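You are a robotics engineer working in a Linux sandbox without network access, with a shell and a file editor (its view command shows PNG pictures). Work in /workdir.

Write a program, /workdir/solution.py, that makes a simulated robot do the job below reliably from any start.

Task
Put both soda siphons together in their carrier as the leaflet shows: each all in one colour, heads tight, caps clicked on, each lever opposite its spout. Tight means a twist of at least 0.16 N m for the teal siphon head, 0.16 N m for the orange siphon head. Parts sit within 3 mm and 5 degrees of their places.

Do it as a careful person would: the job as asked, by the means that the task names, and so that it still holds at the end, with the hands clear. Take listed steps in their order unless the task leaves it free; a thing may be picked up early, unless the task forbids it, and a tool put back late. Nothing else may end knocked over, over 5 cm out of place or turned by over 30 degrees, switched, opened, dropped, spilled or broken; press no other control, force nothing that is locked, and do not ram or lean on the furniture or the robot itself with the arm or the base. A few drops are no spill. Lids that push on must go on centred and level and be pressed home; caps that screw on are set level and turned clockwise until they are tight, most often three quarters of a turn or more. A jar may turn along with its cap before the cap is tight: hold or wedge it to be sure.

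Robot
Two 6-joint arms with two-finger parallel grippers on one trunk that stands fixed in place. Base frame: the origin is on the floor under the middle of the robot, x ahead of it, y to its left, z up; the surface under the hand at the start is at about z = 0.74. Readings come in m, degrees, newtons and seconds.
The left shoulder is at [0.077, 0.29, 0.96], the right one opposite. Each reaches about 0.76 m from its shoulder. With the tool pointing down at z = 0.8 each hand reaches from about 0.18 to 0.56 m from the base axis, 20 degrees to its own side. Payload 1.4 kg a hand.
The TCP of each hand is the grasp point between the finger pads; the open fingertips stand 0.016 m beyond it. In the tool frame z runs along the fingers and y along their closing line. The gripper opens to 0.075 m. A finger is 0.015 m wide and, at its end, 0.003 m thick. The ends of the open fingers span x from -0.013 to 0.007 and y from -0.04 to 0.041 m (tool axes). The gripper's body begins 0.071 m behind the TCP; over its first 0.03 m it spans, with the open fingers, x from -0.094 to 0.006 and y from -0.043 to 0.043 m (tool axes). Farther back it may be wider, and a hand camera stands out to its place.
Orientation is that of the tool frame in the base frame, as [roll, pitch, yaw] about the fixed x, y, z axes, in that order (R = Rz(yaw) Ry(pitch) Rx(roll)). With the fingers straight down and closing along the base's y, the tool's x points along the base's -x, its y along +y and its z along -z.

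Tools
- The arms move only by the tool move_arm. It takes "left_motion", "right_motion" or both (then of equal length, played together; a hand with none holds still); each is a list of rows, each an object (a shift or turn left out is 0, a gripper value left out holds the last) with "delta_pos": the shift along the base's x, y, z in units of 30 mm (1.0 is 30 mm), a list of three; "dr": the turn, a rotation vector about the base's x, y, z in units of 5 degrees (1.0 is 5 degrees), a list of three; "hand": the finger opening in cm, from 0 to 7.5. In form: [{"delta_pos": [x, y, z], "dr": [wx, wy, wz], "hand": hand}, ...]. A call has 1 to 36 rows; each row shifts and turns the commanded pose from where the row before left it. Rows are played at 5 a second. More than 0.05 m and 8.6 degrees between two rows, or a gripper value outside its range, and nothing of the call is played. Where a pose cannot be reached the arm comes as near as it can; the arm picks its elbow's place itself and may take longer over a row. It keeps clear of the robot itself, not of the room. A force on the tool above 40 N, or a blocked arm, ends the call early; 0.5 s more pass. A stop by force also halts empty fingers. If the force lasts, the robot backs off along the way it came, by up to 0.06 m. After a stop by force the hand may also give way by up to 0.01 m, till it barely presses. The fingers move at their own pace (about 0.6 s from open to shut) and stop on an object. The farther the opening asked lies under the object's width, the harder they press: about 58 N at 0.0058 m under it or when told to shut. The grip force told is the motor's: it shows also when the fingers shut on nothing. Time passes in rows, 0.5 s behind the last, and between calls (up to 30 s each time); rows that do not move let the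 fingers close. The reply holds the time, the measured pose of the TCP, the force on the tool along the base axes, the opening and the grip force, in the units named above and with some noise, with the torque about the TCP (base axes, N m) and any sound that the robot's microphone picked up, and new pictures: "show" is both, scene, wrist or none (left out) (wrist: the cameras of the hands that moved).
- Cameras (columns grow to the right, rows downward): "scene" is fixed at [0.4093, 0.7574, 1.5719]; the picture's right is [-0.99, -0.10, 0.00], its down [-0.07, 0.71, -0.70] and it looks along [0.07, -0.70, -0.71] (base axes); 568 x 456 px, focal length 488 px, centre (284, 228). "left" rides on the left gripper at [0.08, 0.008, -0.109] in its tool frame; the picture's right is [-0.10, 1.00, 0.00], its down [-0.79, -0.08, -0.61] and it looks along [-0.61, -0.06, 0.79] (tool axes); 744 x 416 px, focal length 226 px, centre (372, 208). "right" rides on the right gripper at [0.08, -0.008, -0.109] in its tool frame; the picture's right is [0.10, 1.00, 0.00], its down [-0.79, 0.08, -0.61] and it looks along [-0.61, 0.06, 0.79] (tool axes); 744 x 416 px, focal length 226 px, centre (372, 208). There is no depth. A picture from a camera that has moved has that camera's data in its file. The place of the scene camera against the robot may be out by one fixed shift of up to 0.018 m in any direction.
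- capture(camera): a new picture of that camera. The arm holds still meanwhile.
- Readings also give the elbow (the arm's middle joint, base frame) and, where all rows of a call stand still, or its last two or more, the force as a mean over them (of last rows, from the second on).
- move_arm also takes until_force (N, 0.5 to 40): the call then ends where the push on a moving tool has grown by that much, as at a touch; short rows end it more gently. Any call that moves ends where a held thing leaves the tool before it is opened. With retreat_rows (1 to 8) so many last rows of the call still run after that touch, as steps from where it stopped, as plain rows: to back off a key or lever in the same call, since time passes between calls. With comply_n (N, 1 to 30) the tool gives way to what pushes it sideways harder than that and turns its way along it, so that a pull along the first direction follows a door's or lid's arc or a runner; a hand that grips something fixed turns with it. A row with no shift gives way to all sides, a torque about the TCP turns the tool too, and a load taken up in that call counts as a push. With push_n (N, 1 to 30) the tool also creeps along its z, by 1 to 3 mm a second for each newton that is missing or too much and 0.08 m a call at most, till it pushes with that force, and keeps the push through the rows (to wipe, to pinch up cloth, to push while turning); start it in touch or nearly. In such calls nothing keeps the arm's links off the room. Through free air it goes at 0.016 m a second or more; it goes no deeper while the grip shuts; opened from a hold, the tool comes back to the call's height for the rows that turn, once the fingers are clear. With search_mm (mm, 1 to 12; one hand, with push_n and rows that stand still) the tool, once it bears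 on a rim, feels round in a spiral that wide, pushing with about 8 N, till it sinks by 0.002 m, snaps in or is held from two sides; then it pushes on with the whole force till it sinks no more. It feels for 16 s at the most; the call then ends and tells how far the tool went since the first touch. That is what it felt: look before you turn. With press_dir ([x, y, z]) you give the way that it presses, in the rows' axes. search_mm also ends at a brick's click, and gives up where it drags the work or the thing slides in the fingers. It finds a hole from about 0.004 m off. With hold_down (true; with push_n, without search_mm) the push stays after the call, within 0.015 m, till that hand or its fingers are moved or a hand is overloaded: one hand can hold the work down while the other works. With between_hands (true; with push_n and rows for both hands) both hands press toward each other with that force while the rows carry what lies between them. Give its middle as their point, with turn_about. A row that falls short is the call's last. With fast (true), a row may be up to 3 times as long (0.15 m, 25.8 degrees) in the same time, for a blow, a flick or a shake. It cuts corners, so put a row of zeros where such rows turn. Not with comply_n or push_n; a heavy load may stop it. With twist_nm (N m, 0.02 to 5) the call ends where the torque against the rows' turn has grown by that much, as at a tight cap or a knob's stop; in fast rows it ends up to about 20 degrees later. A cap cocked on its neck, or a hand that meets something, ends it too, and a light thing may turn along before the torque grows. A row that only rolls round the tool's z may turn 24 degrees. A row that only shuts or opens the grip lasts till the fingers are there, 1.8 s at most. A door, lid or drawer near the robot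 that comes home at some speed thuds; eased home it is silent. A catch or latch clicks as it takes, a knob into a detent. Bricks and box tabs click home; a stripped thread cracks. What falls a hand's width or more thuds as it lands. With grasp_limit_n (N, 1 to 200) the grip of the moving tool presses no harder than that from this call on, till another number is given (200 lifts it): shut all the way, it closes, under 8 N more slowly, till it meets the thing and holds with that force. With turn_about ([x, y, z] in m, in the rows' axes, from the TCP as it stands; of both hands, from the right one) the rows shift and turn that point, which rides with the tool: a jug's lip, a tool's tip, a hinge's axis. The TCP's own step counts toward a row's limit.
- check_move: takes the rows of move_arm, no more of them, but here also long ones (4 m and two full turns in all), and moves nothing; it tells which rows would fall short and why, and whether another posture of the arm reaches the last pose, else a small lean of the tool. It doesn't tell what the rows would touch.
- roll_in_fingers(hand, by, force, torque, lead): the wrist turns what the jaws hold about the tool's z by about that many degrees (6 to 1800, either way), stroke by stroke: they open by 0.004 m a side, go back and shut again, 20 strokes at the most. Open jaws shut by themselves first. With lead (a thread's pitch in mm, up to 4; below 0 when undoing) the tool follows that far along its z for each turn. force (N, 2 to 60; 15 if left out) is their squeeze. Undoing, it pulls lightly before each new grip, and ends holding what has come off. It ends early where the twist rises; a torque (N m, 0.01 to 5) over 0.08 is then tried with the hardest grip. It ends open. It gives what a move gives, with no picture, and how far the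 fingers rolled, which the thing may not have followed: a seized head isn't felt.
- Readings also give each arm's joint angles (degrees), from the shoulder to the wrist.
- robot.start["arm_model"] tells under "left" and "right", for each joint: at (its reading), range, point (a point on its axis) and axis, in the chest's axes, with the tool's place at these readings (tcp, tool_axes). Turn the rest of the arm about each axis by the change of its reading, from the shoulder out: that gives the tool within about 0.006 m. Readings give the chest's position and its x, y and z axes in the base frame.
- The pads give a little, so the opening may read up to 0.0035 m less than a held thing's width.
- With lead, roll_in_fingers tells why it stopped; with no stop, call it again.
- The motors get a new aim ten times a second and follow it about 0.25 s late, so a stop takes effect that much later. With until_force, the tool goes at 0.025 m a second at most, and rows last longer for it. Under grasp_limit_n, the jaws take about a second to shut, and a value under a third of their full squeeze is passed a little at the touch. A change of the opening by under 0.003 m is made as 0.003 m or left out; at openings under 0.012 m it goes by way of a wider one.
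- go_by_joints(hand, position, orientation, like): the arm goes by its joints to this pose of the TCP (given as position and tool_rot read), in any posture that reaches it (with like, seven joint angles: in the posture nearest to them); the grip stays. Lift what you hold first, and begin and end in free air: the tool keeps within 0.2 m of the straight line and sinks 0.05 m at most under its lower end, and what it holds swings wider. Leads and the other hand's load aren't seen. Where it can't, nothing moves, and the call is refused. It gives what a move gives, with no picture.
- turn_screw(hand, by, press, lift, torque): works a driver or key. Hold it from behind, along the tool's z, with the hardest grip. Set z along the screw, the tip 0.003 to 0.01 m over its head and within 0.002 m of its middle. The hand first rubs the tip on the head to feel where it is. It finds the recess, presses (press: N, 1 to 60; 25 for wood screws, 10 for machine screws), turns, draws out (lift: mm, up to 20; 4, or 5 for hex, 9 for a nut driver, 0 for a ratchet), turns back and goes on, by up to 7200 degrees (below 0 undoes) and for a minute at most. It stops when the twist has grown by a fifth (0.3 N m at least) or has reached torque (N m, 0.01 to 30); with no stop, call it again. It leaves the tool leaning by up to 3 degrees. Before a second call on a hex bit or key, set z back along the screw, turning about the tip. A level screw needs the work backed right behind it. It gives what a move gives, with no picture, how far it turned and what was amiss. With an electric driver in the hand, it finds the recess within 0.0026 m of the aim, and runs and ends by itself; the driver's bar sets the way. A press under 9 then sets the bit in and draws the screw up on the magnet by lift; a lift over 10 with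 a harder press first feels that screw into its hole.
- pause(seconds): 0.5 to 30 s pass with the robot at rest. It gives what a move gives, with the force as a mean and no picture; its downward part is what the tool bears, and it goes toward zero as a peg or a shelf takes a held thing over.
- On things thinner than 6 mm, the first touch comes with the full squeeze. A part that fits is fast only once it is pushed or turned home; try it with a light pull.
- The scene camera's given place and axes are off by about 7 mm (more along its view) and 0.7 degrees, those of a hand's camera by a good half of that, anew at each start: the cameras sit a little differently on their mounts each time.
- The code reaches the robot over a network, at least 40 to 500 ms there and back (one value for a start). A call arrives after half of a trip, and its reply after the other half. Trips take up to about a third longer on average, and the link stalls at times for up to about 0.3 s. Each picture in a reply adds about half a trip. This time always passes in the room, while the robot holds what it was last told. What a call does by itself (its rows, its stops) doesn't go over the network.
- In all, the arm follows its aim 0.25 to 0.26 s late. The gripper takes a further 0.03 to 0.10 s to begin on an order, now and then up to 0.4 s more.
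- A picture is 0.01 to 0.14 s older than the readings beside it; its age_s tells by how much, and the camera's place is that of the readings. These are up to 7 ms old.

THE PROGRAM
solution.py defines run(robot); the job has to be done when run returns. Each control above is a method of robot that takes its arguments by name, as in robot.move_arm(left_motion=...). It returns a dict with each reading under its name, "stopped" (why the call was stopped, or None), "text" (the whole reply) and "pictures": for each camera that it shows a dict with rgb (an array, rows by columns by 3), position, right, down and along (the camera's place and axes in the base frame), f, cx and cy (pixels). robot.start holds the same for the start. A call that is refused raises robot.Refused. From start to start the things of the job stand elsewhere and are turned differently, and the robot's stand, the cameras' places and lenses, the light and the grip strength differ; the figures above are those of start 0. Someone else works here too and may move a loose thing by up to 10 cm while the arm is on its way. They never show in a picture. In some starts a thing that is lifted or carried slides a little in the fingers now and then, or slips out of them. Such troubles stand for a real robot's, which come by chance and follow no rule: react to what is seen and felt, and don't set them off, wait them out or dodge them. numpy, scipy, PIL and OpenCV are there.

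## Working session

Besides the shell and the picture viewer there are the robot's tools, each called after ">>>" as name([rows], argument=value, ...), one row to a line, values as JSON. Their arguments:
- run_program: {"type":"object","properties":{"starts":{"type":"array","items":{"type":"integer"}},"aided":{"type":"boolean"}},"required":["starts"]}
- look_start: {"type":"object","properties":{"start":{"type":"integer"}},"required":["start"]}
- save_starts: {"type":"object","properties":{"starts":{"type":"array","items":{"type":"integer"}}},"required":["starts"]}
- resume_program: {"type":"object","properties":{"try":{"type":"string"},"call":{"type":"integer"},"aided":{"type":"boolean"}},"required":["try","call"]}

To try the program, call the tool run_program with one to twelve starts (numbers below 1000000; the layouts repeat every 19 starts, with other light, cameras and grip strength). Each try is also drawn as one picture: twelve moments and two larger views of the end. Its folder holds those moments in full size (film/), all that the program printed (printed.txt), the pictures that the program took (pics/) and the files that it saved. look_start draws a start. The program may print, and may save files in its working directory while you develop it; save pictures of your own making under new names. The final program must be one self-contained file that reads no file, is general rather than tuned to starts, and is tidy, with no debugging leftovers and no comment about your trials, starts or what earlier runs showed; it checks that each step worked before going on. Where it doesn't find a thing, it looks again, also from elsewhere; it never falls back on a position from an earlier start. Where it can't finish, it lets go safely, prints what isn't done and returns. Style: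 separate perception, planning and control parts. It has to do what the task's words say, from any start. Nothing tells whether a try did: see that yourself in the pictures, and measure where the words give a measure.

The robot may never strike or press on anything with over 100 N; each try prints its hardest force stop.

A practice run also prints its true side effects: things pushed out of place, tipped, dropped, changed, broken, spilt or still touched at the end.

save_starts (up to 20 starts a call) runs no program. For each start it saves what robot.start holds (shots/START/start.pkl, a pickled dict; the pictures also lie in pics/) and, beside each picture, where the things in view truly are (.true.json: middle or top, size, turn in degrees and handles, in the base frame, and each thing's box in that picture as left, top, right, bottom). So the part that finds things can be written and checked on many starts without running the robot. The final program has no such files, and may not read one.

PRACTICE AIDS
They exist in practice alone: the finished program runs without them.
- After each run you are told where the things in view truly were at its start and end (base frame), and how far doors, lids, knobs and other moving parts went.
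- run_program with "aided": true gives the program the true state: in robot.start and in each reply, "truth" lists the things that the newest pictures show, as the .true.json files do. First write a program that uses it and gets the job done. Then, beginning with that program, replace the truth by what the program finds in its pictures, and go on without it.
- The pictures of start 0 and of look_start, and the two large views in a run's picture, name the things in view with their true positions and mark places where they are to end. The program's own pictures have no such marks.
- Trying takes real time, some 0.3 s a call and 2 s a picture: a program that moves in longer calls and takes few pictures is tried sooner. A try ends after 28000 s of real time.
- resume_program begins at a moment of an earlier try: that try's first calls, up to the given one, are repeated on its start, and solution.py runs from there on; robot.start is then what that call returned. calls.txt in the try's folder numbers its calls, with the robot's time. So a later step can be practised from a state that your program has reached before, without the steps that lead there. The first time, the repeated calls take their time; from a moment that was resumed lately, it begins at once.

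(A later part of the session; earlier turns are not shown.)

View /workdir/v/a.png

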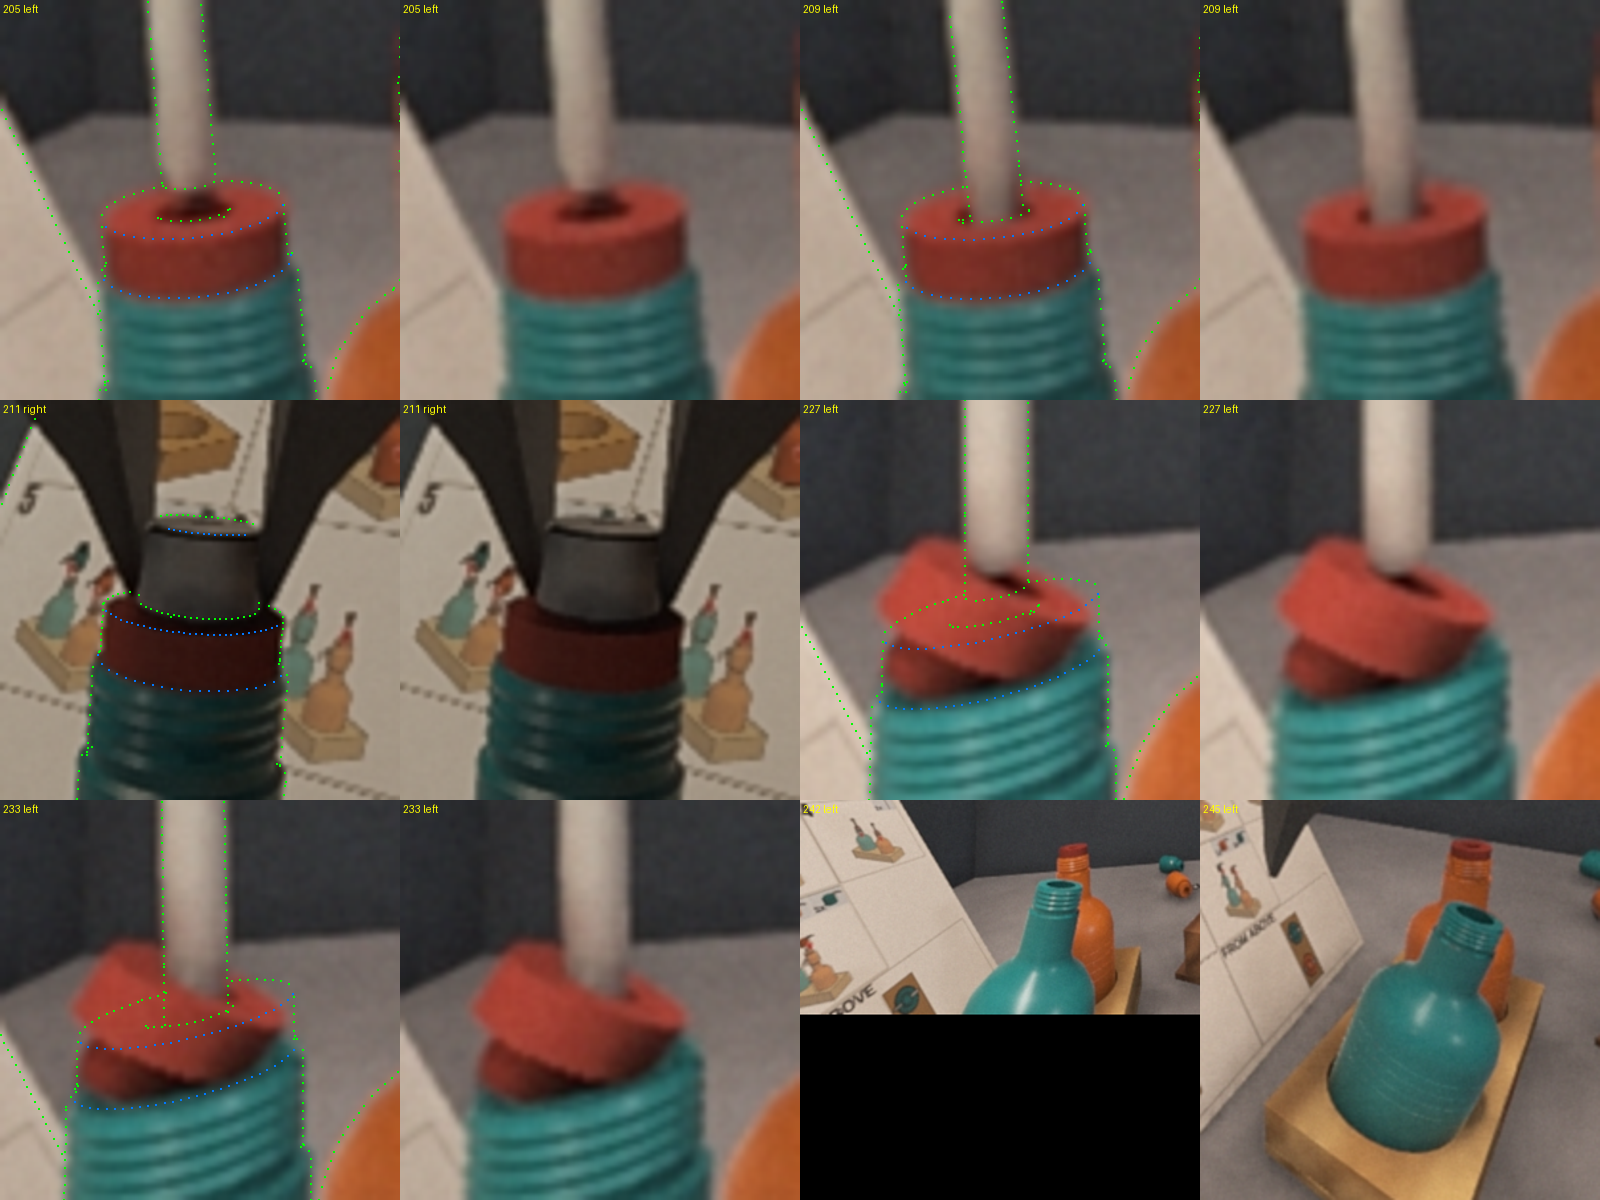

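```bash
cd /workdir && wc -l src/*.py && cat src/job.py
```

```text
   208 src/control.py
   184 src/debug.py
   217 src/find.py
   185 src/geometry.py
   686 src/job.py
    69 src/parts.py
   459 src/plan.py
   139 src/shapes.py
   185 src/view.py
   449 src/world.py
  2781 total
# ======================================================================================
# Control: moving through free air and looking about
# ======================================================================================

# Tool poses of the left hand that overlook the table from a safe height: x, y, bearing, tilt, roll.
LOOKOUTS = [(0.35, 0.25, -10, 6, 70), (0.37, 0.12, -30, 8, -15), (0.48, 0.14, -10, 30, 10), (0.48, 0.4, -5, 30, -20), (0.34, 0.35, 15, 6, -60)]


class Scout:
    """Both arms and all cameras, working on the estimate of the world."""

    def __init__(self, robot):
        self.robot, self.world = robot, World(robot.start)
        self.arms = {hand: Arm(robot, self.world, hand) for hand in self.world.hands.values()}

    def go(self, hand, goal, gap=None):
        """Takes a hand to a posture if there is a free way."""
        route = find_route(self.world, hand, goal, max(hand.gap, gap or 0))
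        if route is not None and (gap is not None or span(hand.reading, goal) > 0.02):
            self.arms[hand].follow_route(route, gap)
        return route is not None

    def park(self, hand):
        return self.go(hand, parking_posture(self.world, hand))

    def travel(self, hand, postures, gap=None):
        """Takes a hand to the first of these postures; the other hand makes way for all of them."""
        other, widest = self.world.other(hand), max(hand.gap, gap or 0)
        if not np.isfinite(postures).all():
            return False
        crowded = min(clearance(hand, postures, widest, other.bodies()) - clearance(hand, postures, widest, [])) < -0.01
        return not crowded and self.go(hand, postures[0], gap) or self.park(other) and self.go(hand, postures[0], gap)

    def watch(self, hand, points, **wishes):
        """Takes a hand's camera to where it sees the points."""
        goal = find_viewpoint(self.world, hand, points, **wishes)
        return goal is not None and self.go(hand, goal)

    def look(self, name, with_fingers=False):
        picture = self.robot.capture(camera=name)['pictures'][name]
        return self.world.take_in(self.world.view_of(name, picture), with_fingers)

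    def find(self, things, views, near=None):
        """Seeks in so many of the latest views those of the things that are unknown or were missed.

        Returns the points where one of them may be, though the views don't settle it.
        """
        world = self.world
        finder, new, hints = Finder(world, world.views[-views:]), [], []
        for thing in [thing for thing in things if thing.missed or not thing.found]:
            hints += finder.find(thing, near)
            new += [thing] * thing.found
        for tube in world.tubes:
            if world.stand in new and not tube.found and not tube.upset:
                tube.reset(world.stand.T @ tube.berths[0][1], six((0.3 * MM, 0.3 * MM, 0), (DEG, DEG, 0)), Thing.SNUG, world.stand)
        for rider in [thing for thing in world.known() if any(support in new for support in thing.supports())]:
            rider.missed = False
        for view in finder.views if new else []:
            world.fit(view, new)
        return hints

    def tour(self, hand, wanted, scatter=0.0):
        """Looks over the hand's half of the table, seeking the wanted things in each picture."""
        sign = 1 if hand.side == 'left' else -1
        for k, lookout in enumerate(LOOKOUTS):
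            x, y, bearing, tilt, roll = self.world.chance.normal(lookout, scatter * np.array([0.03, 0.06, 15, 6, 15]))
            goal = hand.readings_for(tool_pose((x, sign * y, 0.99 + 0.03 * scatter), sign * bearing * DEG, tilt * DEG, sign * roll * DEG))
            if (np.isfinite(strain(goal)) and clearance(hand, goal[None], 0.075, obstacles_for(self.world, hand))[0] > 0.015
                    and self.travel(hand, goal[None], (0.075, 0.03)[k % 2])):
                self.look(hand.side, with_fingers=not scatter)
                for hint in self.find(wanted, 3)[:scatter > 0]:
                    self.glance(hint, nearest=0.22, least_drop=40 * DEG)
                    self.find(wanted, 2)
                if not scatter:
                    self.world.table_edge = Finder(self.world, self.world.views).table_edge() or self.world.table_edge
                elif all(thing.found for thing in wanted):
                    return
        self.park(hand)

    def survey(self):
        """Finds the big things first and learns the arms' errors from them, then finds the small ones."""
        world = self.world
        big = [world.carrier, *world.bottles, world.stand]
        for name in ('scene', *world.hands):
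            self.look(name, with_fingers=True)
            world.table_edge = Finder(world, world.views).table_edge() or world.table_edge
            self.find(big, 3)
        for hand in self.arms:
            self.tour(hand, big)
        self.look('scene')
        self.find(big, World.MEMORY)
        world.go_over()
        world.leaflet.reset(Finder(world, world.views).leaflet_pose(), np.zeros(6), Thing.SLIDES)
        wanted = [thing for thing in world.things if thing.kind != 'tube']
        self.find(wanted, World.MEMORY)
        for hand in self.arms:
            if not all(thing.found for thing in wanted):
                self.tour(hand, wanted, scatter=1.0)

    def empty_hands(self, point):
        """The hands that hold nothing, the one whose arm stands nearer to a point first."""
        return sorted((hand for hand in self.arms if self.world.load_of(hand) is None), key=lambda hand: norm(point - hand.foot.T[:3, 3]))

    def glance(self, point, **wishes):
        """Looks at a point from somewhere new, with an empty hand's camera if one can get there."""
        for hand in self.empty_hands(point):
            if self.watch(hand, np.array([point]), varied=True, **wishes):
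                return self.look(hand.side)
        return self.look('scene')

    def check_spin(self, thing, views, least=0.0):
        """Turns a head or cap to where its spout or lever shows in the latest views, if it is off by `least` or more.

        Views from its side tell little and are left out. Returns whether the others show it clearly.
        """
        telling = [view for view in self.world.views[-views:] if abs(unit(view.camera.T[:3, 3] - thing.middle) @ thing.T[:3, 1]) < 0.75]
        error, clear = Finder(self.world, telling).spin_error(thing)
        thing.put(thing.T @ turn('z', error * (abs(error) >= least)), thing.parent)
        return clear

    def read_spin(self, thing):
        self.look('scene')
        for views in (2, 3, 4):
            self.glance(carry(thing.T, thing.shape.solids[-1].skin.mean(0)), least_drop=50 * DEG)
            if self.check_spin(thing, views):
                break

    def shows_in(self, part, support, seat, cameras):
        """Whether a part can be seen at about a seat in its support."""
        top = carry(seat, part.shape.skin.max(0) * UP)
        part.reset(seat, np.zeros(6), Thing.SNUG, support)
        part.loosen(six((0.7 * MM, 0.7 * MM, 1.5 * MM), DEG), pose(top))
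        sightings = [self.look(name).get(part) for name in cameras]
        for _ in range(2):
            if not any(sighting and sighting.proves for sighting in sightings):
                sightings.append(self.glance(top).get(part))
        part.missed = not any(sighting and sighting.proves for sighting in sightings)
        return not part.missed

    def search(self, thing):
        """Seeks a thing that is unknown or was missed: in the holes nearby, around its last place, then all over the table."""
        world, last, hints = self.world, thing.middle, []
        for support, place in [(thing.parent, inverse(thing.parent.T) @ thing.T)] if thing.supports() else thing.berths:
            if support in world.known() and norm((support.T @ place)[:2, 3] - last[:2]) < 0.06:
                if self.shows_in(thing, support, support.T @ place, ()):
                    return None if thing.kind in ROUND else self.read_spin(thing)
                thing.lose()
        for name in ('scene', *world.hands):
            self.look(name)
        for looks in range(3, 8) if thing.found or thing.upset else ():
            if looks > 3:
                self.glance(hints[0] if hints and looks % 2 else last, nearest=0.25, least_drop=40 * DEG)
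            hints = self.find([thing], looks, near=(last, 0.14 + 0.04 * (looks - 3)))
            if thing.found:
                break
            thing.upset = True
        for hand in self.empty_hands(last) * 2:
            if not thing.found:
                self.tour(hand, [thing], scatter=1.0)
        if not thing.found:
            raise Setback(f'the {thing.name} is nowhere to be seen')
        thing.upset = True

    def review(self, things):
        """Searches for those of the things that are in doubt, each after what it stands on."""
        for thing in things:
            for each in (*thing.supports()[::-1], thing):
                if (each.missed or not each.found) and each.parent not in self.arms:
                    self.search(each)


# ======================================================================================
# Control: taking things and putting them down
# ======================================================================================

# For each kind of part: the grip's force in N, how much that may squash it, and how high it is lifted.
HANDLING = {'bottle': (40, 5 * MM, 0.063), 'seal': (1.5, 9 * MM, 0.04), 'tube': (20, 5 * MM, 0.075),
            'head': (40, 5 * MM, 0.045), 'pin': (25, 5 * MM, 0.04), 'cap': (25, 5 * MM, 0.04)}


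class Handler(Scout):
    """Moves loose parts."""

    def hover(self, hand, tool, rise, gap=None):
        """Takes a hand to straight above a pose."""
        self.arms[hand].reset_command()
        if not self.travel(hand, hand.readings_for(shift(z=[rise, 0]) @ tool), gap):
            raise Setback(f'the {hand.name} finds no free way')
        self.arms[hand].clear_height = tool[2, 3] + rise

    def rise(self, hand):
        """Lifts a hand straight up from among the things, as far as it reaches. An empty finger that snags is drawn back first."""
        arm = self.arms[hand]
        heights = np.linspace(arm.clear_height - hand.T[2, 3], 0, 12)
        reached = np.isfinite(strain(hand.readings_for(shift(z=heights) @ hand.T), DEG))
        if reached.any() and heights[reached][0] > 5 * MM:
            low, high = hand.T, shift(z=heights[reached][0]) @ hand.T
            arm.glide(high)
            if high[2, 3] - hand.T[2, 3] > 0.014 and not arm.shut:
                for tool in (shift(z=3 * MM) @ low, shift(z=3 * MM) @ low @ shift(z=-0.035), high @ shift(z=-0.035)):
                    arm.glide(tool)

    def check_sight(self, hand, *things):
        """Looks with a hand's camera, and makes sure that the things are still where they are believed."""
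        self.arms[hand].check_grip()
        for load in self.world.loads():
            load.shake(3 if load.missed else 0.3)
        self.look(hand.side)
        for thing in things:
            if thing.missed:
                raise Setback(f"the {thing.name} isn't where it was")

    def approach(self, part, leg):
        """Brings the fingers to a part. Returns False if it turns out to lie too far from where the leg was planned."""
        hand, arm = leg.hand, self.arms[leg.hand]
        grasp = inverse(part.T) @ leg.tool
        self.hover(hand, leg.tool, leg.rise, leg.gap)
        for thing in (part, *part.supports()):
            thing.shake()
        self.check_sight(hand, part, *part.supports())
        if (abs(mismatch(leg.tool, part.T @ grasp)) > six(0.01, 8 * DEG)).any():
            return False
        arm.trim(shift(z=leg.rise) @ part.T @ grasp, six((3 * MM, 3 * MM, 12 * MM), 4 * DEG), pulses=5)
        delicate = leg.makeshift or hand.reading[2] < Arm.STRETCHED
        arm.glide(shift(z=0.012 if delicate else 0.005) @ part.T @ grasp)
        self.check_sight(hand)
        arm.trim(part.T @ grasp, six(MM, 2 * DEG))
        if delicate:
            part.shake()
            self.check_sight(hand, part)
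            arm.trim(part.T @ grasp, six(MM, 2.5 * DEG), pulses=6)
        return (abs(mismatch(hand.T, part.T @ grasp)) < six(4 * MM, 8 * DEG)).all()

    def take(self, part, leg):
        """Gets hold of a part and lifts it. The fingers centre it, and in a proper grasp they square it up."""
        hand, (force, squash, _) = leg.hand, HANDLING[part.kind]
        if not self.approach(part, leg):
            return self.rise(hand)
        for squeeze in (min(force, 7), min(force, 20)) if leg.makeshift else (force,):
            self.arms[hand].fingers(0, squeeze)
        if hand.gap < 2 * MM or not (leg.makeshift or -squash < hand.gap - leg.width < 2 * MM):
            part.shake(4)
            raise Setback(f'the fingers missed the {part.name}')
        held = inverse(hand.T) @ part.T
        if leg.makeshift:
            held = shift(y=-(held @ leg.grasp)[1, 3]) @ held
        else:
            nearest = held[:3, 3] - (held[:3, 3] @ held[:3, 2]) * held[:3, 2]
            squaring = np.cross(held[:3, 2], held[:3, 2] * (1, 0, 1))
            held = shift(y=-nearest[1]) @ about(nearest, displacement(six(0, squaring))) @ held
            if part.kind == 'cap' and leg.firm:
                held = held @ turn('z', wrap((heading(held[1]) - FLATS[0]) * len(FLATS)) / len(FLATS))
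        part.reset(hand.T @ held, np.zeros(6), Thing.IN_GRIP, hand)
        part.firm = leg.firm
        part.shake(3 if leg.makeshift else 1)
        if leg.makeshift:
            self.draw_in(hand, part)
        self.rise(hand)
        self.check_sight(hand, part)

    def draw_in(self, hand, part):
        """Draws a pinched part nearer, just above the table if there is room, so that it is easier to reach should it slip."""
        inward = unit((hand.foot.T[:3, 3] - part.middle) * (1, 1, 0))
        tools = pose(np.outer([0.01, 0.02, 0.03, 0.04], inward) + 0.007 * UP) @ hand.T
        obstacles = [(shape, T, margin + 0.008) for shape, T, margin in obstacles_for(self.world, hand)]
        if (clearance(hand, hand.readings_for(tools), hand.gap, obstacles, part) > 2 * MM).all():
            self.arms[hand].glide(tools[-1], free=False)

    def release(self, hand, part, support, play):
        part.attach(support, play)
        self.arms[hand].fingers(hand.gap + OPENING)

    def set_down(self, part, leg):
        """Puts a held part on the table; one that has shifted out of sight is let go a little higher."""
        hand, arm = leg.hand, self.arms[leg.hand]
        self.hover(hand, leg.tool, leg.rise)
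        self.check_sight(hand)
        arm.glide(shift(z=7 * MM) @ leg.place @ inverse(part.T) @ hand.T, free=not part.missed)
< truncated lines 291-414 >
...art.T[:3, 3], pulses=8)
            if turned < 5 * DEG:
                break
        arm.glide(joint.tool(joint.depth + 0.006), step=0.004)

    def enter(self, hand, joint, observer):
        """Aims the part at its hole along the arc that the shoulder alone will give, then lowers it along that arc."""
        arm, part = self.arms[hand], joint.part
        tolerance = six((joint.aim, joint.aim, 1.5 * MM), (2.2 * DEG, 2.2 * DEG, 1.3 * DEG if part.kind == 'cap' else 5 * DEG))
        for looks in range(6):
            arc = joint_twists(hand.frames(hand.reading), joint.seat(joint.depth)[:3, 3])[:3, 1]
            start, axes = pose(-unit(arc) * 3.5 * MM) @ joint.tool(joint.depth), along(np.zeros(3), arc)[:3, :3]
            if looks and abs(arm.error(start, part.T[:3, 3], tolerance, axes)[0]).max() < 1.2 + 0.2 * looks:
                break
            arm.trim(start, tolerance, part.T[:3, 3], axes, pulses=14)
            self.look_at_joint(hand, joint, observer)
        kicks = arm.kicks
        for _ in range(8):
            left = joint.offset()[2] - (joint.depth - 0.005)
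            if left < 0.7 * MM:
                break
            arm.pulse(np.eye(6)[1] * min(left, 0.003) / norm(arc))
        arm.kicks = kicks  # kicks that met the base teach nothing about the joints
        if joint.depth > 0.015 or part.kind == 'cap':
            self.look_at_joint(hand, joint, observer)
        if joint.offset()[2] > joint.depth - (0.8 if part.kind == 'seal' else 2.5) * MM:
            raise Setback(f"the {part.name} doesn't go in")
        if abs(joint.offset()[5]) > 2.8 * DEG and part.kind == 'cap':
            raise Setback(f"the {part.name}'s lever isn't opposite the spout yet")

    def push_home(self, hand, joint):
        """Lowers a part that has entered, and presses it where it needs that."""
        arm, kind = self.arms[hand], joint.part.kind
        if kind == 'cap':
            arm.fingers(0, 50)
            arm.heard = ''
            for force in (18, 22, 26):
                if 'snap' not in arm.heard:
                    arm.press(force)
            joint.clicked = 'snap' in arm.heard
        elif kind == 'head':
            arm.press(5)
        else:
            for _ in range(2):
                if joint.offset()[2] > 2.5 * MM:
                    arm.glide(joint.tool(0), step=0.004 + 0.03 * joint.offset()[2], free=False)
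        self.check_sight(hand, joint.part)
        if joint.offset()[2] > 6.5 * MM:
            raise Setback(f'the {joint.part.name} stops short of its seat')

    def confirm(self, joint, cameras):
        """Looks whether a part that is no longer held sits in its seat."""
        part, kind = joint.part, joint.part.kind
        top, seat = part.shape.skin.max(0) * UP, joint.seat()
        if self.shows_in(part, joint.base, seat @ turn('z', joint.offset()[5]), cameras):
            aside, height = norm((carry(part.T, top) - carry(joint.seat(), top))[:2]), joint.offset()[2]
            allowed = {'bottle': 5, 'cap': 1.5 if joint.clicked else 0.8}.get(kind, 2.5) * MM
            joint.confirmed = aside < 3 * MM and height < allowed
        if joint.confirmed:
            play = 1.0 if kind in ('bottle', 'head') else 0.3
            part.expect(joint.seat(), six((play * MM, play * MM, (1.3 if kind == 'head' else 0.3) * MM), (play * DEG, play * DEG, 1)), joint.base)
        return joint.confirmed

    def fit(self, joint):
        """Brings a part to its base and puts it home."""
        part = joint.part
        joint.tries, joint.confirmed = joint.tries + 1, False
        self.review([joint.base, part])
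        if part.parent is joint.base and self.confirm(joint, ()):
            return
        for load in self.world.loads():
            if load is not part or joint.tries % 3 == 0:
                self.put_aside(load)
        self.review([part])
        hand = self.bring(part, joint.goals, joint.rises)
        for thing in (joint.base, *joint.base.supports()):
            thing.shake()
        self.check_sight(hand, part, joint.base, *joint.base.supports())
        observer = self.call_observer(hand, joint)
        self.line_up(hand, joint, observer)
        self.enter(hand, joint, observer)
        self.push_home(hand, joint)
        self.release(hand, part, joint.base, Thing.LOOSE)
        self.arms[hand].clear_height = hand.T[2, 3] + 0.04
        self.rise(hand)
        if not self.confirm(joint, [hand.side, observer]):
            raise Setback(f"the {part.name} doesn't sit in its place")
        if part.kind == 'cap' and self.check_spin(part, 2) and abs(joint.offset()[5]) > 5 * DEG:
            print(f"Not done: the {part.name} has locked with its lever not quite opposite the spout")


# ======================================================================================
# The job: screwing a head on
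# ======================================================================================

class Thread:
    """A head on its bottle, and what is known of the turning so far."""
    PITCH, FOOT, SEAT = 0.003, 0.154, 0.145

    def __init__(self, joint):
        self.joint, self.head, self.bottle = joint, joint.part, joint.base
        self.turned, self.free_torques, self.hard_strokes, self.hard_turn = 0.0, [], 0, 0.0
        self.faced = False

    def height(self):
        return (inverse(self.bottle.T) @ self.head.T)[2, 3]

    def tight(self):
        """The head is down on its seat, and has gone on resisting while the bottle was pressed into its pocket."""
        return self.hard_strokes >= 2 or self.hard_turn > 500 * DEG

    def advance(self, angle):
        """Moves the head's estimate by a clockwise turn."""
        sink = np.clip(self.PITCH * angle / (2 * math.pi), 0, max(self.height() - self.SEAT, 0))
        self.head.put(self.head.T @ turn('z', -angle) @ shift(z=-sink), self.bottle)
        self.head.loosen(six((0.2 * MM, 0.2 * MM, 0.1 * MM + 0.6 * sink), 0.3 * DEG), self.head.T)
        self.bottle.loosen(six((0.7 * MM, 0.7 * MM, 0), (0.2 * DEG, 0.2 * DEG, 0)), self.bottle.T)
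        self.bottle.parent.shake()
        self.turned += angle


class Assembler(Fitter):
    """Takes the leaflet's steps in their order."""
    TRIES, PATIENCE = 8, 4000  # for each step, and seconds for the whole job

    def swing_to(self, sweep, bearing):
        """Takes the open fingers around the head to a bearing, and shuts them on it."""
        hand, arm, head = sweep.hand, self.arms[sweep.hand], sweep.head
        now = sweep.bearing()
        if norm(hand.T[:3, 3] - sweep.tool(now)[:3, 3]) > 0.012 or not sweep.last - 0.2 < now < sweep.first + 0.2:
            self.hover(hand, sweep.tool(bearing), 0.035, Sweep.OPEN + 0.01)
            self.check_sight(hand, head)
            arm.trim(sweep.tool(bearing, 0.035), six((3 * MM, 3 * MM, 12 * MM), 4 * DEG), pulses=5)
            arm.glide(sweep.tool(bearing, 0.003))
        else:
            arm.reset_command()
            way = eased(3 + int(abs(bearing - now) / (6 * DEG)))
            arm.run(hand.readings_for(sweep.tool(now + (bearing - now) * way, 0.001 + 0.005 * np.sin(math.pi * way) ** 0.5)))
        self.check_sight(hand, head, head.parent)
        arm.trim(sweep.tool(bearing), six((1.5 * MM, 1.5 * MM, 1.2 * MM), (2.5 * DEG, 2.5 * DEG, 5 * DEG)))
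        arm.fingers(0, 40)
        if not 22 * MM < hand.gap < 36 * MM:
            raise Setback(f'the fingers missed the {head.name}')

    def stroke(self, thread, sweep, angle, push, exactly=False):
        """Turns the head clockwise by an angle while pushing down. Returns the torque about the upright at the end."""
        hand, arm = sweep.hand, self.arms[sweep.hand]
        self.swing_to(sweep, (sweep.first + sweep.last + angle) / 2)
        start, way = sweep.bearing(), eased(4 + int(abs(angle) / (5 * DEG)))
        end = np.clip(start - angle, sweep.last - 2 * DEG, sweep.first + 2 * DEG)
        rows = np.arange(len(way))
        pushes = np.minimum(push * np.minimum((rows + 1) / 4, 1), 10 + 2.5 * rows[::-1])
        try:
            torque = arm.bear_down(hand.readings_for(sweep.tool(start + (end - start) * way)), pushes)
            if exactly:
                arm.trim(sweep.tool(end), six(2 * MM, (2.5 * DEG, 2.5 * DEG, DEG)), pulses=5)
        finally:
            thread.advance(start - sweep.bearing())
        arm.fingers(Sweep.OPEN)
        return torque

    def sweep_for(self, thread):
        self.review([thread.head])
        sweep = find_sweep(self.world, thread.head)
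        if sweep is None:
            raise Setback(f'no hand can turn the {thread.head.name}')
        other = self.world.other(sweep.hand)
        postures = sweep.hand.readings_for(sweep.tool(np.linspace(sweep.first, sweep.last, 9)))
        if clearance(sweep.hand, postures, Sweep.OPEN, other.bodies()).min() < 0.035:
            self.park(other)
        return sweep

    def tighten(self, thread):
        """Screws the head down stroke by stroke. Pushing down wedges the bottle against turning along."""
        sweep = self.sweep_for(thread)
        while not thread.tight():
            if thread.turned > 500 * DEG and thread.height() > thread.FOOT - 1.5 * MM:
                thread.turned, thread.joint.confirmed = 0.0, False
                raise Setback(f"the {thread.head.name}'s thread doesn't take")
            if thread.turned > 2200 * DEG:
                raise Setback(f"the {thread.head.name} doesn't get tight")
            hard, before = thread.height() < thread.SEAT + 1.5 * MM or thread.turned > 1150 * DEG, thread.turned
            torque = self.stroke(thread, sweep, sweep.first - sweep.last, 20 if hard else 8)
            if not hard:
                thread.free_torques.append(torque)
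            elif thread.height() < thread.SEAT + 1.2 * MM:
                thread.hard_turn += thread.turned - before
                thread.hard_strokes += torque > np.median(thread.free_torques or [0.1]) + 0.08
        thread.joint.place = shift(z=thread.SEAT)
        thread.head.expect(thread.joint.seat(), six(0.3 * MM, (0.3 * DEG, 0.3 * DEG, 1)), thread.bottle)

    def face_front(self, thread):
        """Turns the tight head on, with its bottle, till the spout points to the carrier's front."""
        head, carrier = thread.head, self.world.carrier
        for _ in range(4):
            for hand in self.arms:
                self.rise(hand)
            self.read_spin(head)
            ahead = wrap(heading(head.T[:2, 0]) - heading(carrier.T[:2, 0] * -np.sign(carrier.T[0, 0])))
            if abs(ahead) < 3 * DEG:
                break
            angle, sweep = (ahead + 25 * DEG) % (2 * math.pi) - 25 * DEG, self.sweep_for(thread)
            for strokes in range(math.ceil(abs(angle) / (sweep.first - sweep.last)), 0, -1):
                before = thread.turned
                self.stroke(thread, sweep, angle / strokes, 2, exactly=strokes == 1)
                angle -= thread.turned - before
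        thread.faced = True

    def clear_the_way(self):
        """Moves those parts elsewhere that the siphons would put out of reach once they stand in the carrier."""
        world = self.world
        siphons = [(part.shape, world.carrier.T @ shift(0, y, POCKET_FLOOR + z), 0) for y in (POCKET_Y, -POCKET_Y)
                   for part, z in ((world.bottles[0], 0), (world.heads[0], Thread.SEAT))]
        for part in (*world.seals, *world.heads, *world.pins, *world.caps):
            self.review([part])
            if part.parent is None and any_take(world, part, siphons) is None:
                self.take_anyhow(part)
            if part.parent in self.arms:
                self.put_aside(part)

    def steps(self):
        """The leaflet's steps: what each is called, which siphon it is for, a test of whether it is done, and the action."""
        world = self.world
        seals, tubes, pins = (sorted(pair, key=lambda part: -part.T[1, 3]) for pair in (world.seals, world.tubes, world.pins))
        side = np.sign(world.carrier.T[1, 1])
        joints = ([Joint(bottle, world.carrier, shift(0, side * y, POCKET_FLOOR), 33, 63, 0.8) for bottle, y in zip(world.bottles, (POCKET_Y, -POCKET_Y))]
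                  + [Joint(*pair, shift(z=0.148), 7, 35, 0.35) for pair in zip(seals, world.bottles)]
                  + [Joint(*pair, shift(z=0.033), 130, 155, 0.4) for pair in zip(tubes, world.bottles)]
                  + [Joint(*pair, shift(z=Thread.FOOT), 9, 50, 0.45) for pair in zip(world.heads, world.bottles)]
                  + [Joint(*pair, shift(z=0.036), 20, 45, 0.35) for pair in zip(pins, world.heads)]
                  + [Joint(*pair, shift(z=0.0463), 9.5, 45, 0.35) for pair in zip(world.caps, world.heads)])
        steps = []
        for k, joint in enumerate(joints):
            colour = world.bottles[k % 2].colour
            steps.append(Step(f'fitting the {joint.part.kind}', colour, joint.made, functools.partial(self.fit, joint)))
            if joint.part.kind == 'head':
                thread = Thread(joint)
                steps += [Step('tightening the head', colour, thread.tight, functools.partial(self.tighten, thread)),
                          Step('turning the spout to the front', colour, lambda thread=thread: thread.faced, functools.partial(self.face_front, thread))]
        return steps

    def attempt(self, action, recovering):
        """Returns whether an action went through without a setback."""
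        try:
            if recovering:
                self.recover()
            action()
            return True
        except (Setback, ValueError) as setback:
            print(f'Setback: {setback}')
            return False

    def leave(self):
        """Puts down what is still held, and takes the hands clear."""
        for hand in self.arms:
            self.rise(hand)
        for load in self.world.loads():
            self.put_aside(load)
        for hand in self.arms:
            self.park(hand)

    def work(self):
        went_well = any(self.attempt(self.survey, k > 0) for k in range(3))
        went_well = any(self.attempt(self.clear_the_way, k > 0 or not went_well) for k in range(3))
        steps = self.steps()
        while (step := next(iter(open_steps(steps)), None)) and step.tries < self.TRIES and self.world.clock < self.PATIENCE:
            step.tries += 1
            went_well = self.attempt(step.action, not went_well)
        any(self.attempt(self.leave, k > 0 or not went_well) for k in range(3))
        for step in open_steps(steps):
            print(f'Not done: {step.name} of the {step.colour} siphon')


class Step:
    def __init__(self, name, colour, done, action):
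        self.name, self.colour, self.done, self.action, self.tries = name, colour, done, action, 0


def open_steps(steps):
    """The steps that aren't done, less those whose work a later step has already covered."""
    return [step for k, step in enumerate(steps) if not any(later.done() for later in steps[k:] if later.colour == step.colour)]


def run(robot):
    Assembler(robot).work()
```

```bash
cd /workdir && sed -n 283,420p src/job.py
```

```text
        landing = pose((part.middle - carry(leg.place, part.shape.middle)) * (1, 1, 0) - drop * UP) @ leg.place
        self.release(hand, part, None, Thing.SLIDES)
        part.reset(landing, 2 * Thing.SLIDES + (abs(landing[2, 2]) < 0.5) * six(0.2 * MM, DEG), Thing.SLIDES)
        part.upset = True
        self.rise(hand)
        self.check_sight(hand, part)

    def put_aside(self, part):
        """Sets a held part down on a free spot of the table."""
        tables = table_poses(self.world, part)
        for drop in (0, 0.008, 0.02) if tables else ():
            leg = Transfer(self.world, part, shift(z=drop) @ np.concatenate(tables), (0, 0.045)).best_leg()
            if leg is not None:
                return self.set_down(part, leg)
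        raise Setback(f'there is nowhere to put the {part.name} down')

    def take_anyhow(self, part):
        """Takes a part that lies awkwardly on the table, by whatever hold can be had."""
        leg = None if part.parent is not None else any_take(self.world, part)
        if leg is None:
            part.missed = True
            raise Setback(f'no hand can get at the {part.name}')
        self.take(part, leg)

    def bring(self, part, goals, rises):
        """Gets hold of a part so that it can go to one of the goals, and hovers with it over that one."""
        for _ in range(10):
            held = part.parent in self.arms
            if part.kind == 'cap' and not held and abs(part.T[2, 2]) > 0.5:
                self.read_spin(part)
            leg = next_leg(self.world, part, goals(), rises())
            if leg is None:
                (self.put_aside if held else self.take_anyhow)(part)
            elif not held:
                self.take(part, leg)
            elif not leg.at_goal:
                self.set_down(part, leg)
            else:
                self.hover(leg.hand, leg.tool, leg.rise)
                return leg.hand
        raise Setback(f'there is no way to bring the {part.name} to its place')

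    def recover(self):
        """After a setback, makes sure of what the hands still hold, and lifts them from among the things."""
        next(iter(self.arms.values())).wait(1.5)
        for hand, arm in self.arms.items():
            with contextlib.suppress(Setback):
                arm.check_grip()
            if arm.shut and self.world.load_of(hand) is None:
                arm.fingers(max(arm.opening, hand.gap + 0.008))
            with contextlib.suppress(Setback):
                self.rise(hand)


# ======================================================================================
# The job: fitting a part to its base
# ======================================================================================

class Joint:
    """How a part sits on its base: where, how deep in, how high above that it is clear, and how nearly it must be aimed."""

    def __init__(self, part, base, place, depth, rise, aim):
        self.part, self.base, self.place = part, base, place
        self.depth, self.rise, self.aim = depth * MM, rise * MM, aim * MM
        self.confirmed, self.clicked, self.tries = False, False, 0
        part.berths.append((base, place))

    def made(self):
        return self.confirmed and self.part.found and self.part.parent is self.base and not self.part.missed

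    def goals(self):
        return self.base.T @ self.place @ turn('z', SPINS[:1 if self.part.kind == 'cap' else None])

    def rises(self):
        """How high the part must be lifted from where it is, and from how high it comes down on its base."""
        return self.rise if self.part.parent is self.base else HANDLING[self.part.kind][2], self.rise

    def seat(self, height=0.0):
        """The part's pose at a height above its home; all but caps may keep the turn that they have."""
        T = self.base.T @ self.place
        spin = 0 if self.part.kind == 'cap' else heading((inverse(T) @ self.part.T)[:2, 0])
        return T @ turn('z', spin) @ shift(z=height)

    def tool(self, height):
        """The pose of the hand that holds the part there."""
        return self.seat(height) @ inverse(self.part.T) @ self.part.parent.T

    def offset(self):
        """Where the part is, seen from its seat."""
        return mismatch(np.eye(4), inverse(self.seat()) @ self.part.T)


class Fitter(Handler):
    """Fits parts together."""

    def call_observer(self, hand, joint):
        """Brings the other hand's camera to see the joint from the side. Returns the name of the camera that watches."""
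        other, seated = self.world.other(hand), hand.readings_for(joint.tool(0))
        points = carry(joint.seat(), np.outer([0.004, 0.008, 0.012], UP) + joint.depth * UP)
        watched = self.watch(other, points, across=unit((points[0] - hand.camera.T[:3, 3]) * (1, 1, 0)),
                             also_clear=hand.bodies(seated) if np.isfinite(seated).all() else (), varied=joint.tries > 1)
        return other.side if watched else 'scene'

    def look_at_joint(self, hand, joint, observer):
        self.check_sight(hand, joint.part, joint.base)
        self.look(observer)
        if joint.part.missed and observer != 'scene':
            raise Setback(f'the {joint.part.name} has shifted in the fingers')
        if joint.part.kind == 'cap':
            self.check_spin(joint.base, 5)
            self.check_spin(joint.part, 2, least=8 * DEG)

    def line_up(self, hand, joint, observer):
        """Holds the part square to its base, a little above the hole."""
        arm, height = self.arms[hand], joint.depth + 0.012
        arm.glide(joint.tool(height))
        for _ in range(2):
            self.look_at_joint(hand, joint, observer)
            turned = abs(joint.offset()[3:]).max()
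            arm.trim(joint.tool(height), six((2 * MM, 2 * MM, 4 * MM), 1.2 * DEG), joint.part.T[:3, 3], pulses=8)
            if turned < 5 * DEG:
                break
        arm.glide(joint.tool(joint.depth + 0.006), step=0.004)

    def enter(self, hand, joint, observer):
        """Aims the part at its hole along the arc that the shoulder alone will give, then lowers it along that arc."""
        arm, part = self.arms[hand], joint.part
        tolerance = six((joint.aim, joint.aim, 1.5 * MM), (2.2 * DEG, 2.2 * DEG, 1.3 * DEG if part.kind == 'cap' else 5 * DEG))
        for looks in range(6):
            arc = joint_twists(hand.frames(hand.reading), joint.seat(joint.depth)[:3, 3])[:3, 1]
            start, axes = pose(-unit(arc) * 3.5 * MM) @ joint.tool(joint.depth), along(np.zeros(3), arc)[:3, :3]
            if looks and abs(arm.error(start, part.T[:3, 3], tolerance, axes)[0]).max() < 1.2 + 0.2 * looks:
                break
            arm.trim(start, tolerance, part.T[:3, 3], axes, pulses=14)
            self.look_at_joint(hand, joint, observer)
        kicks = arm.kicks
        for _ in range(8):
            left = joint.offset()[2] - (joint.depth - 0.005)
```

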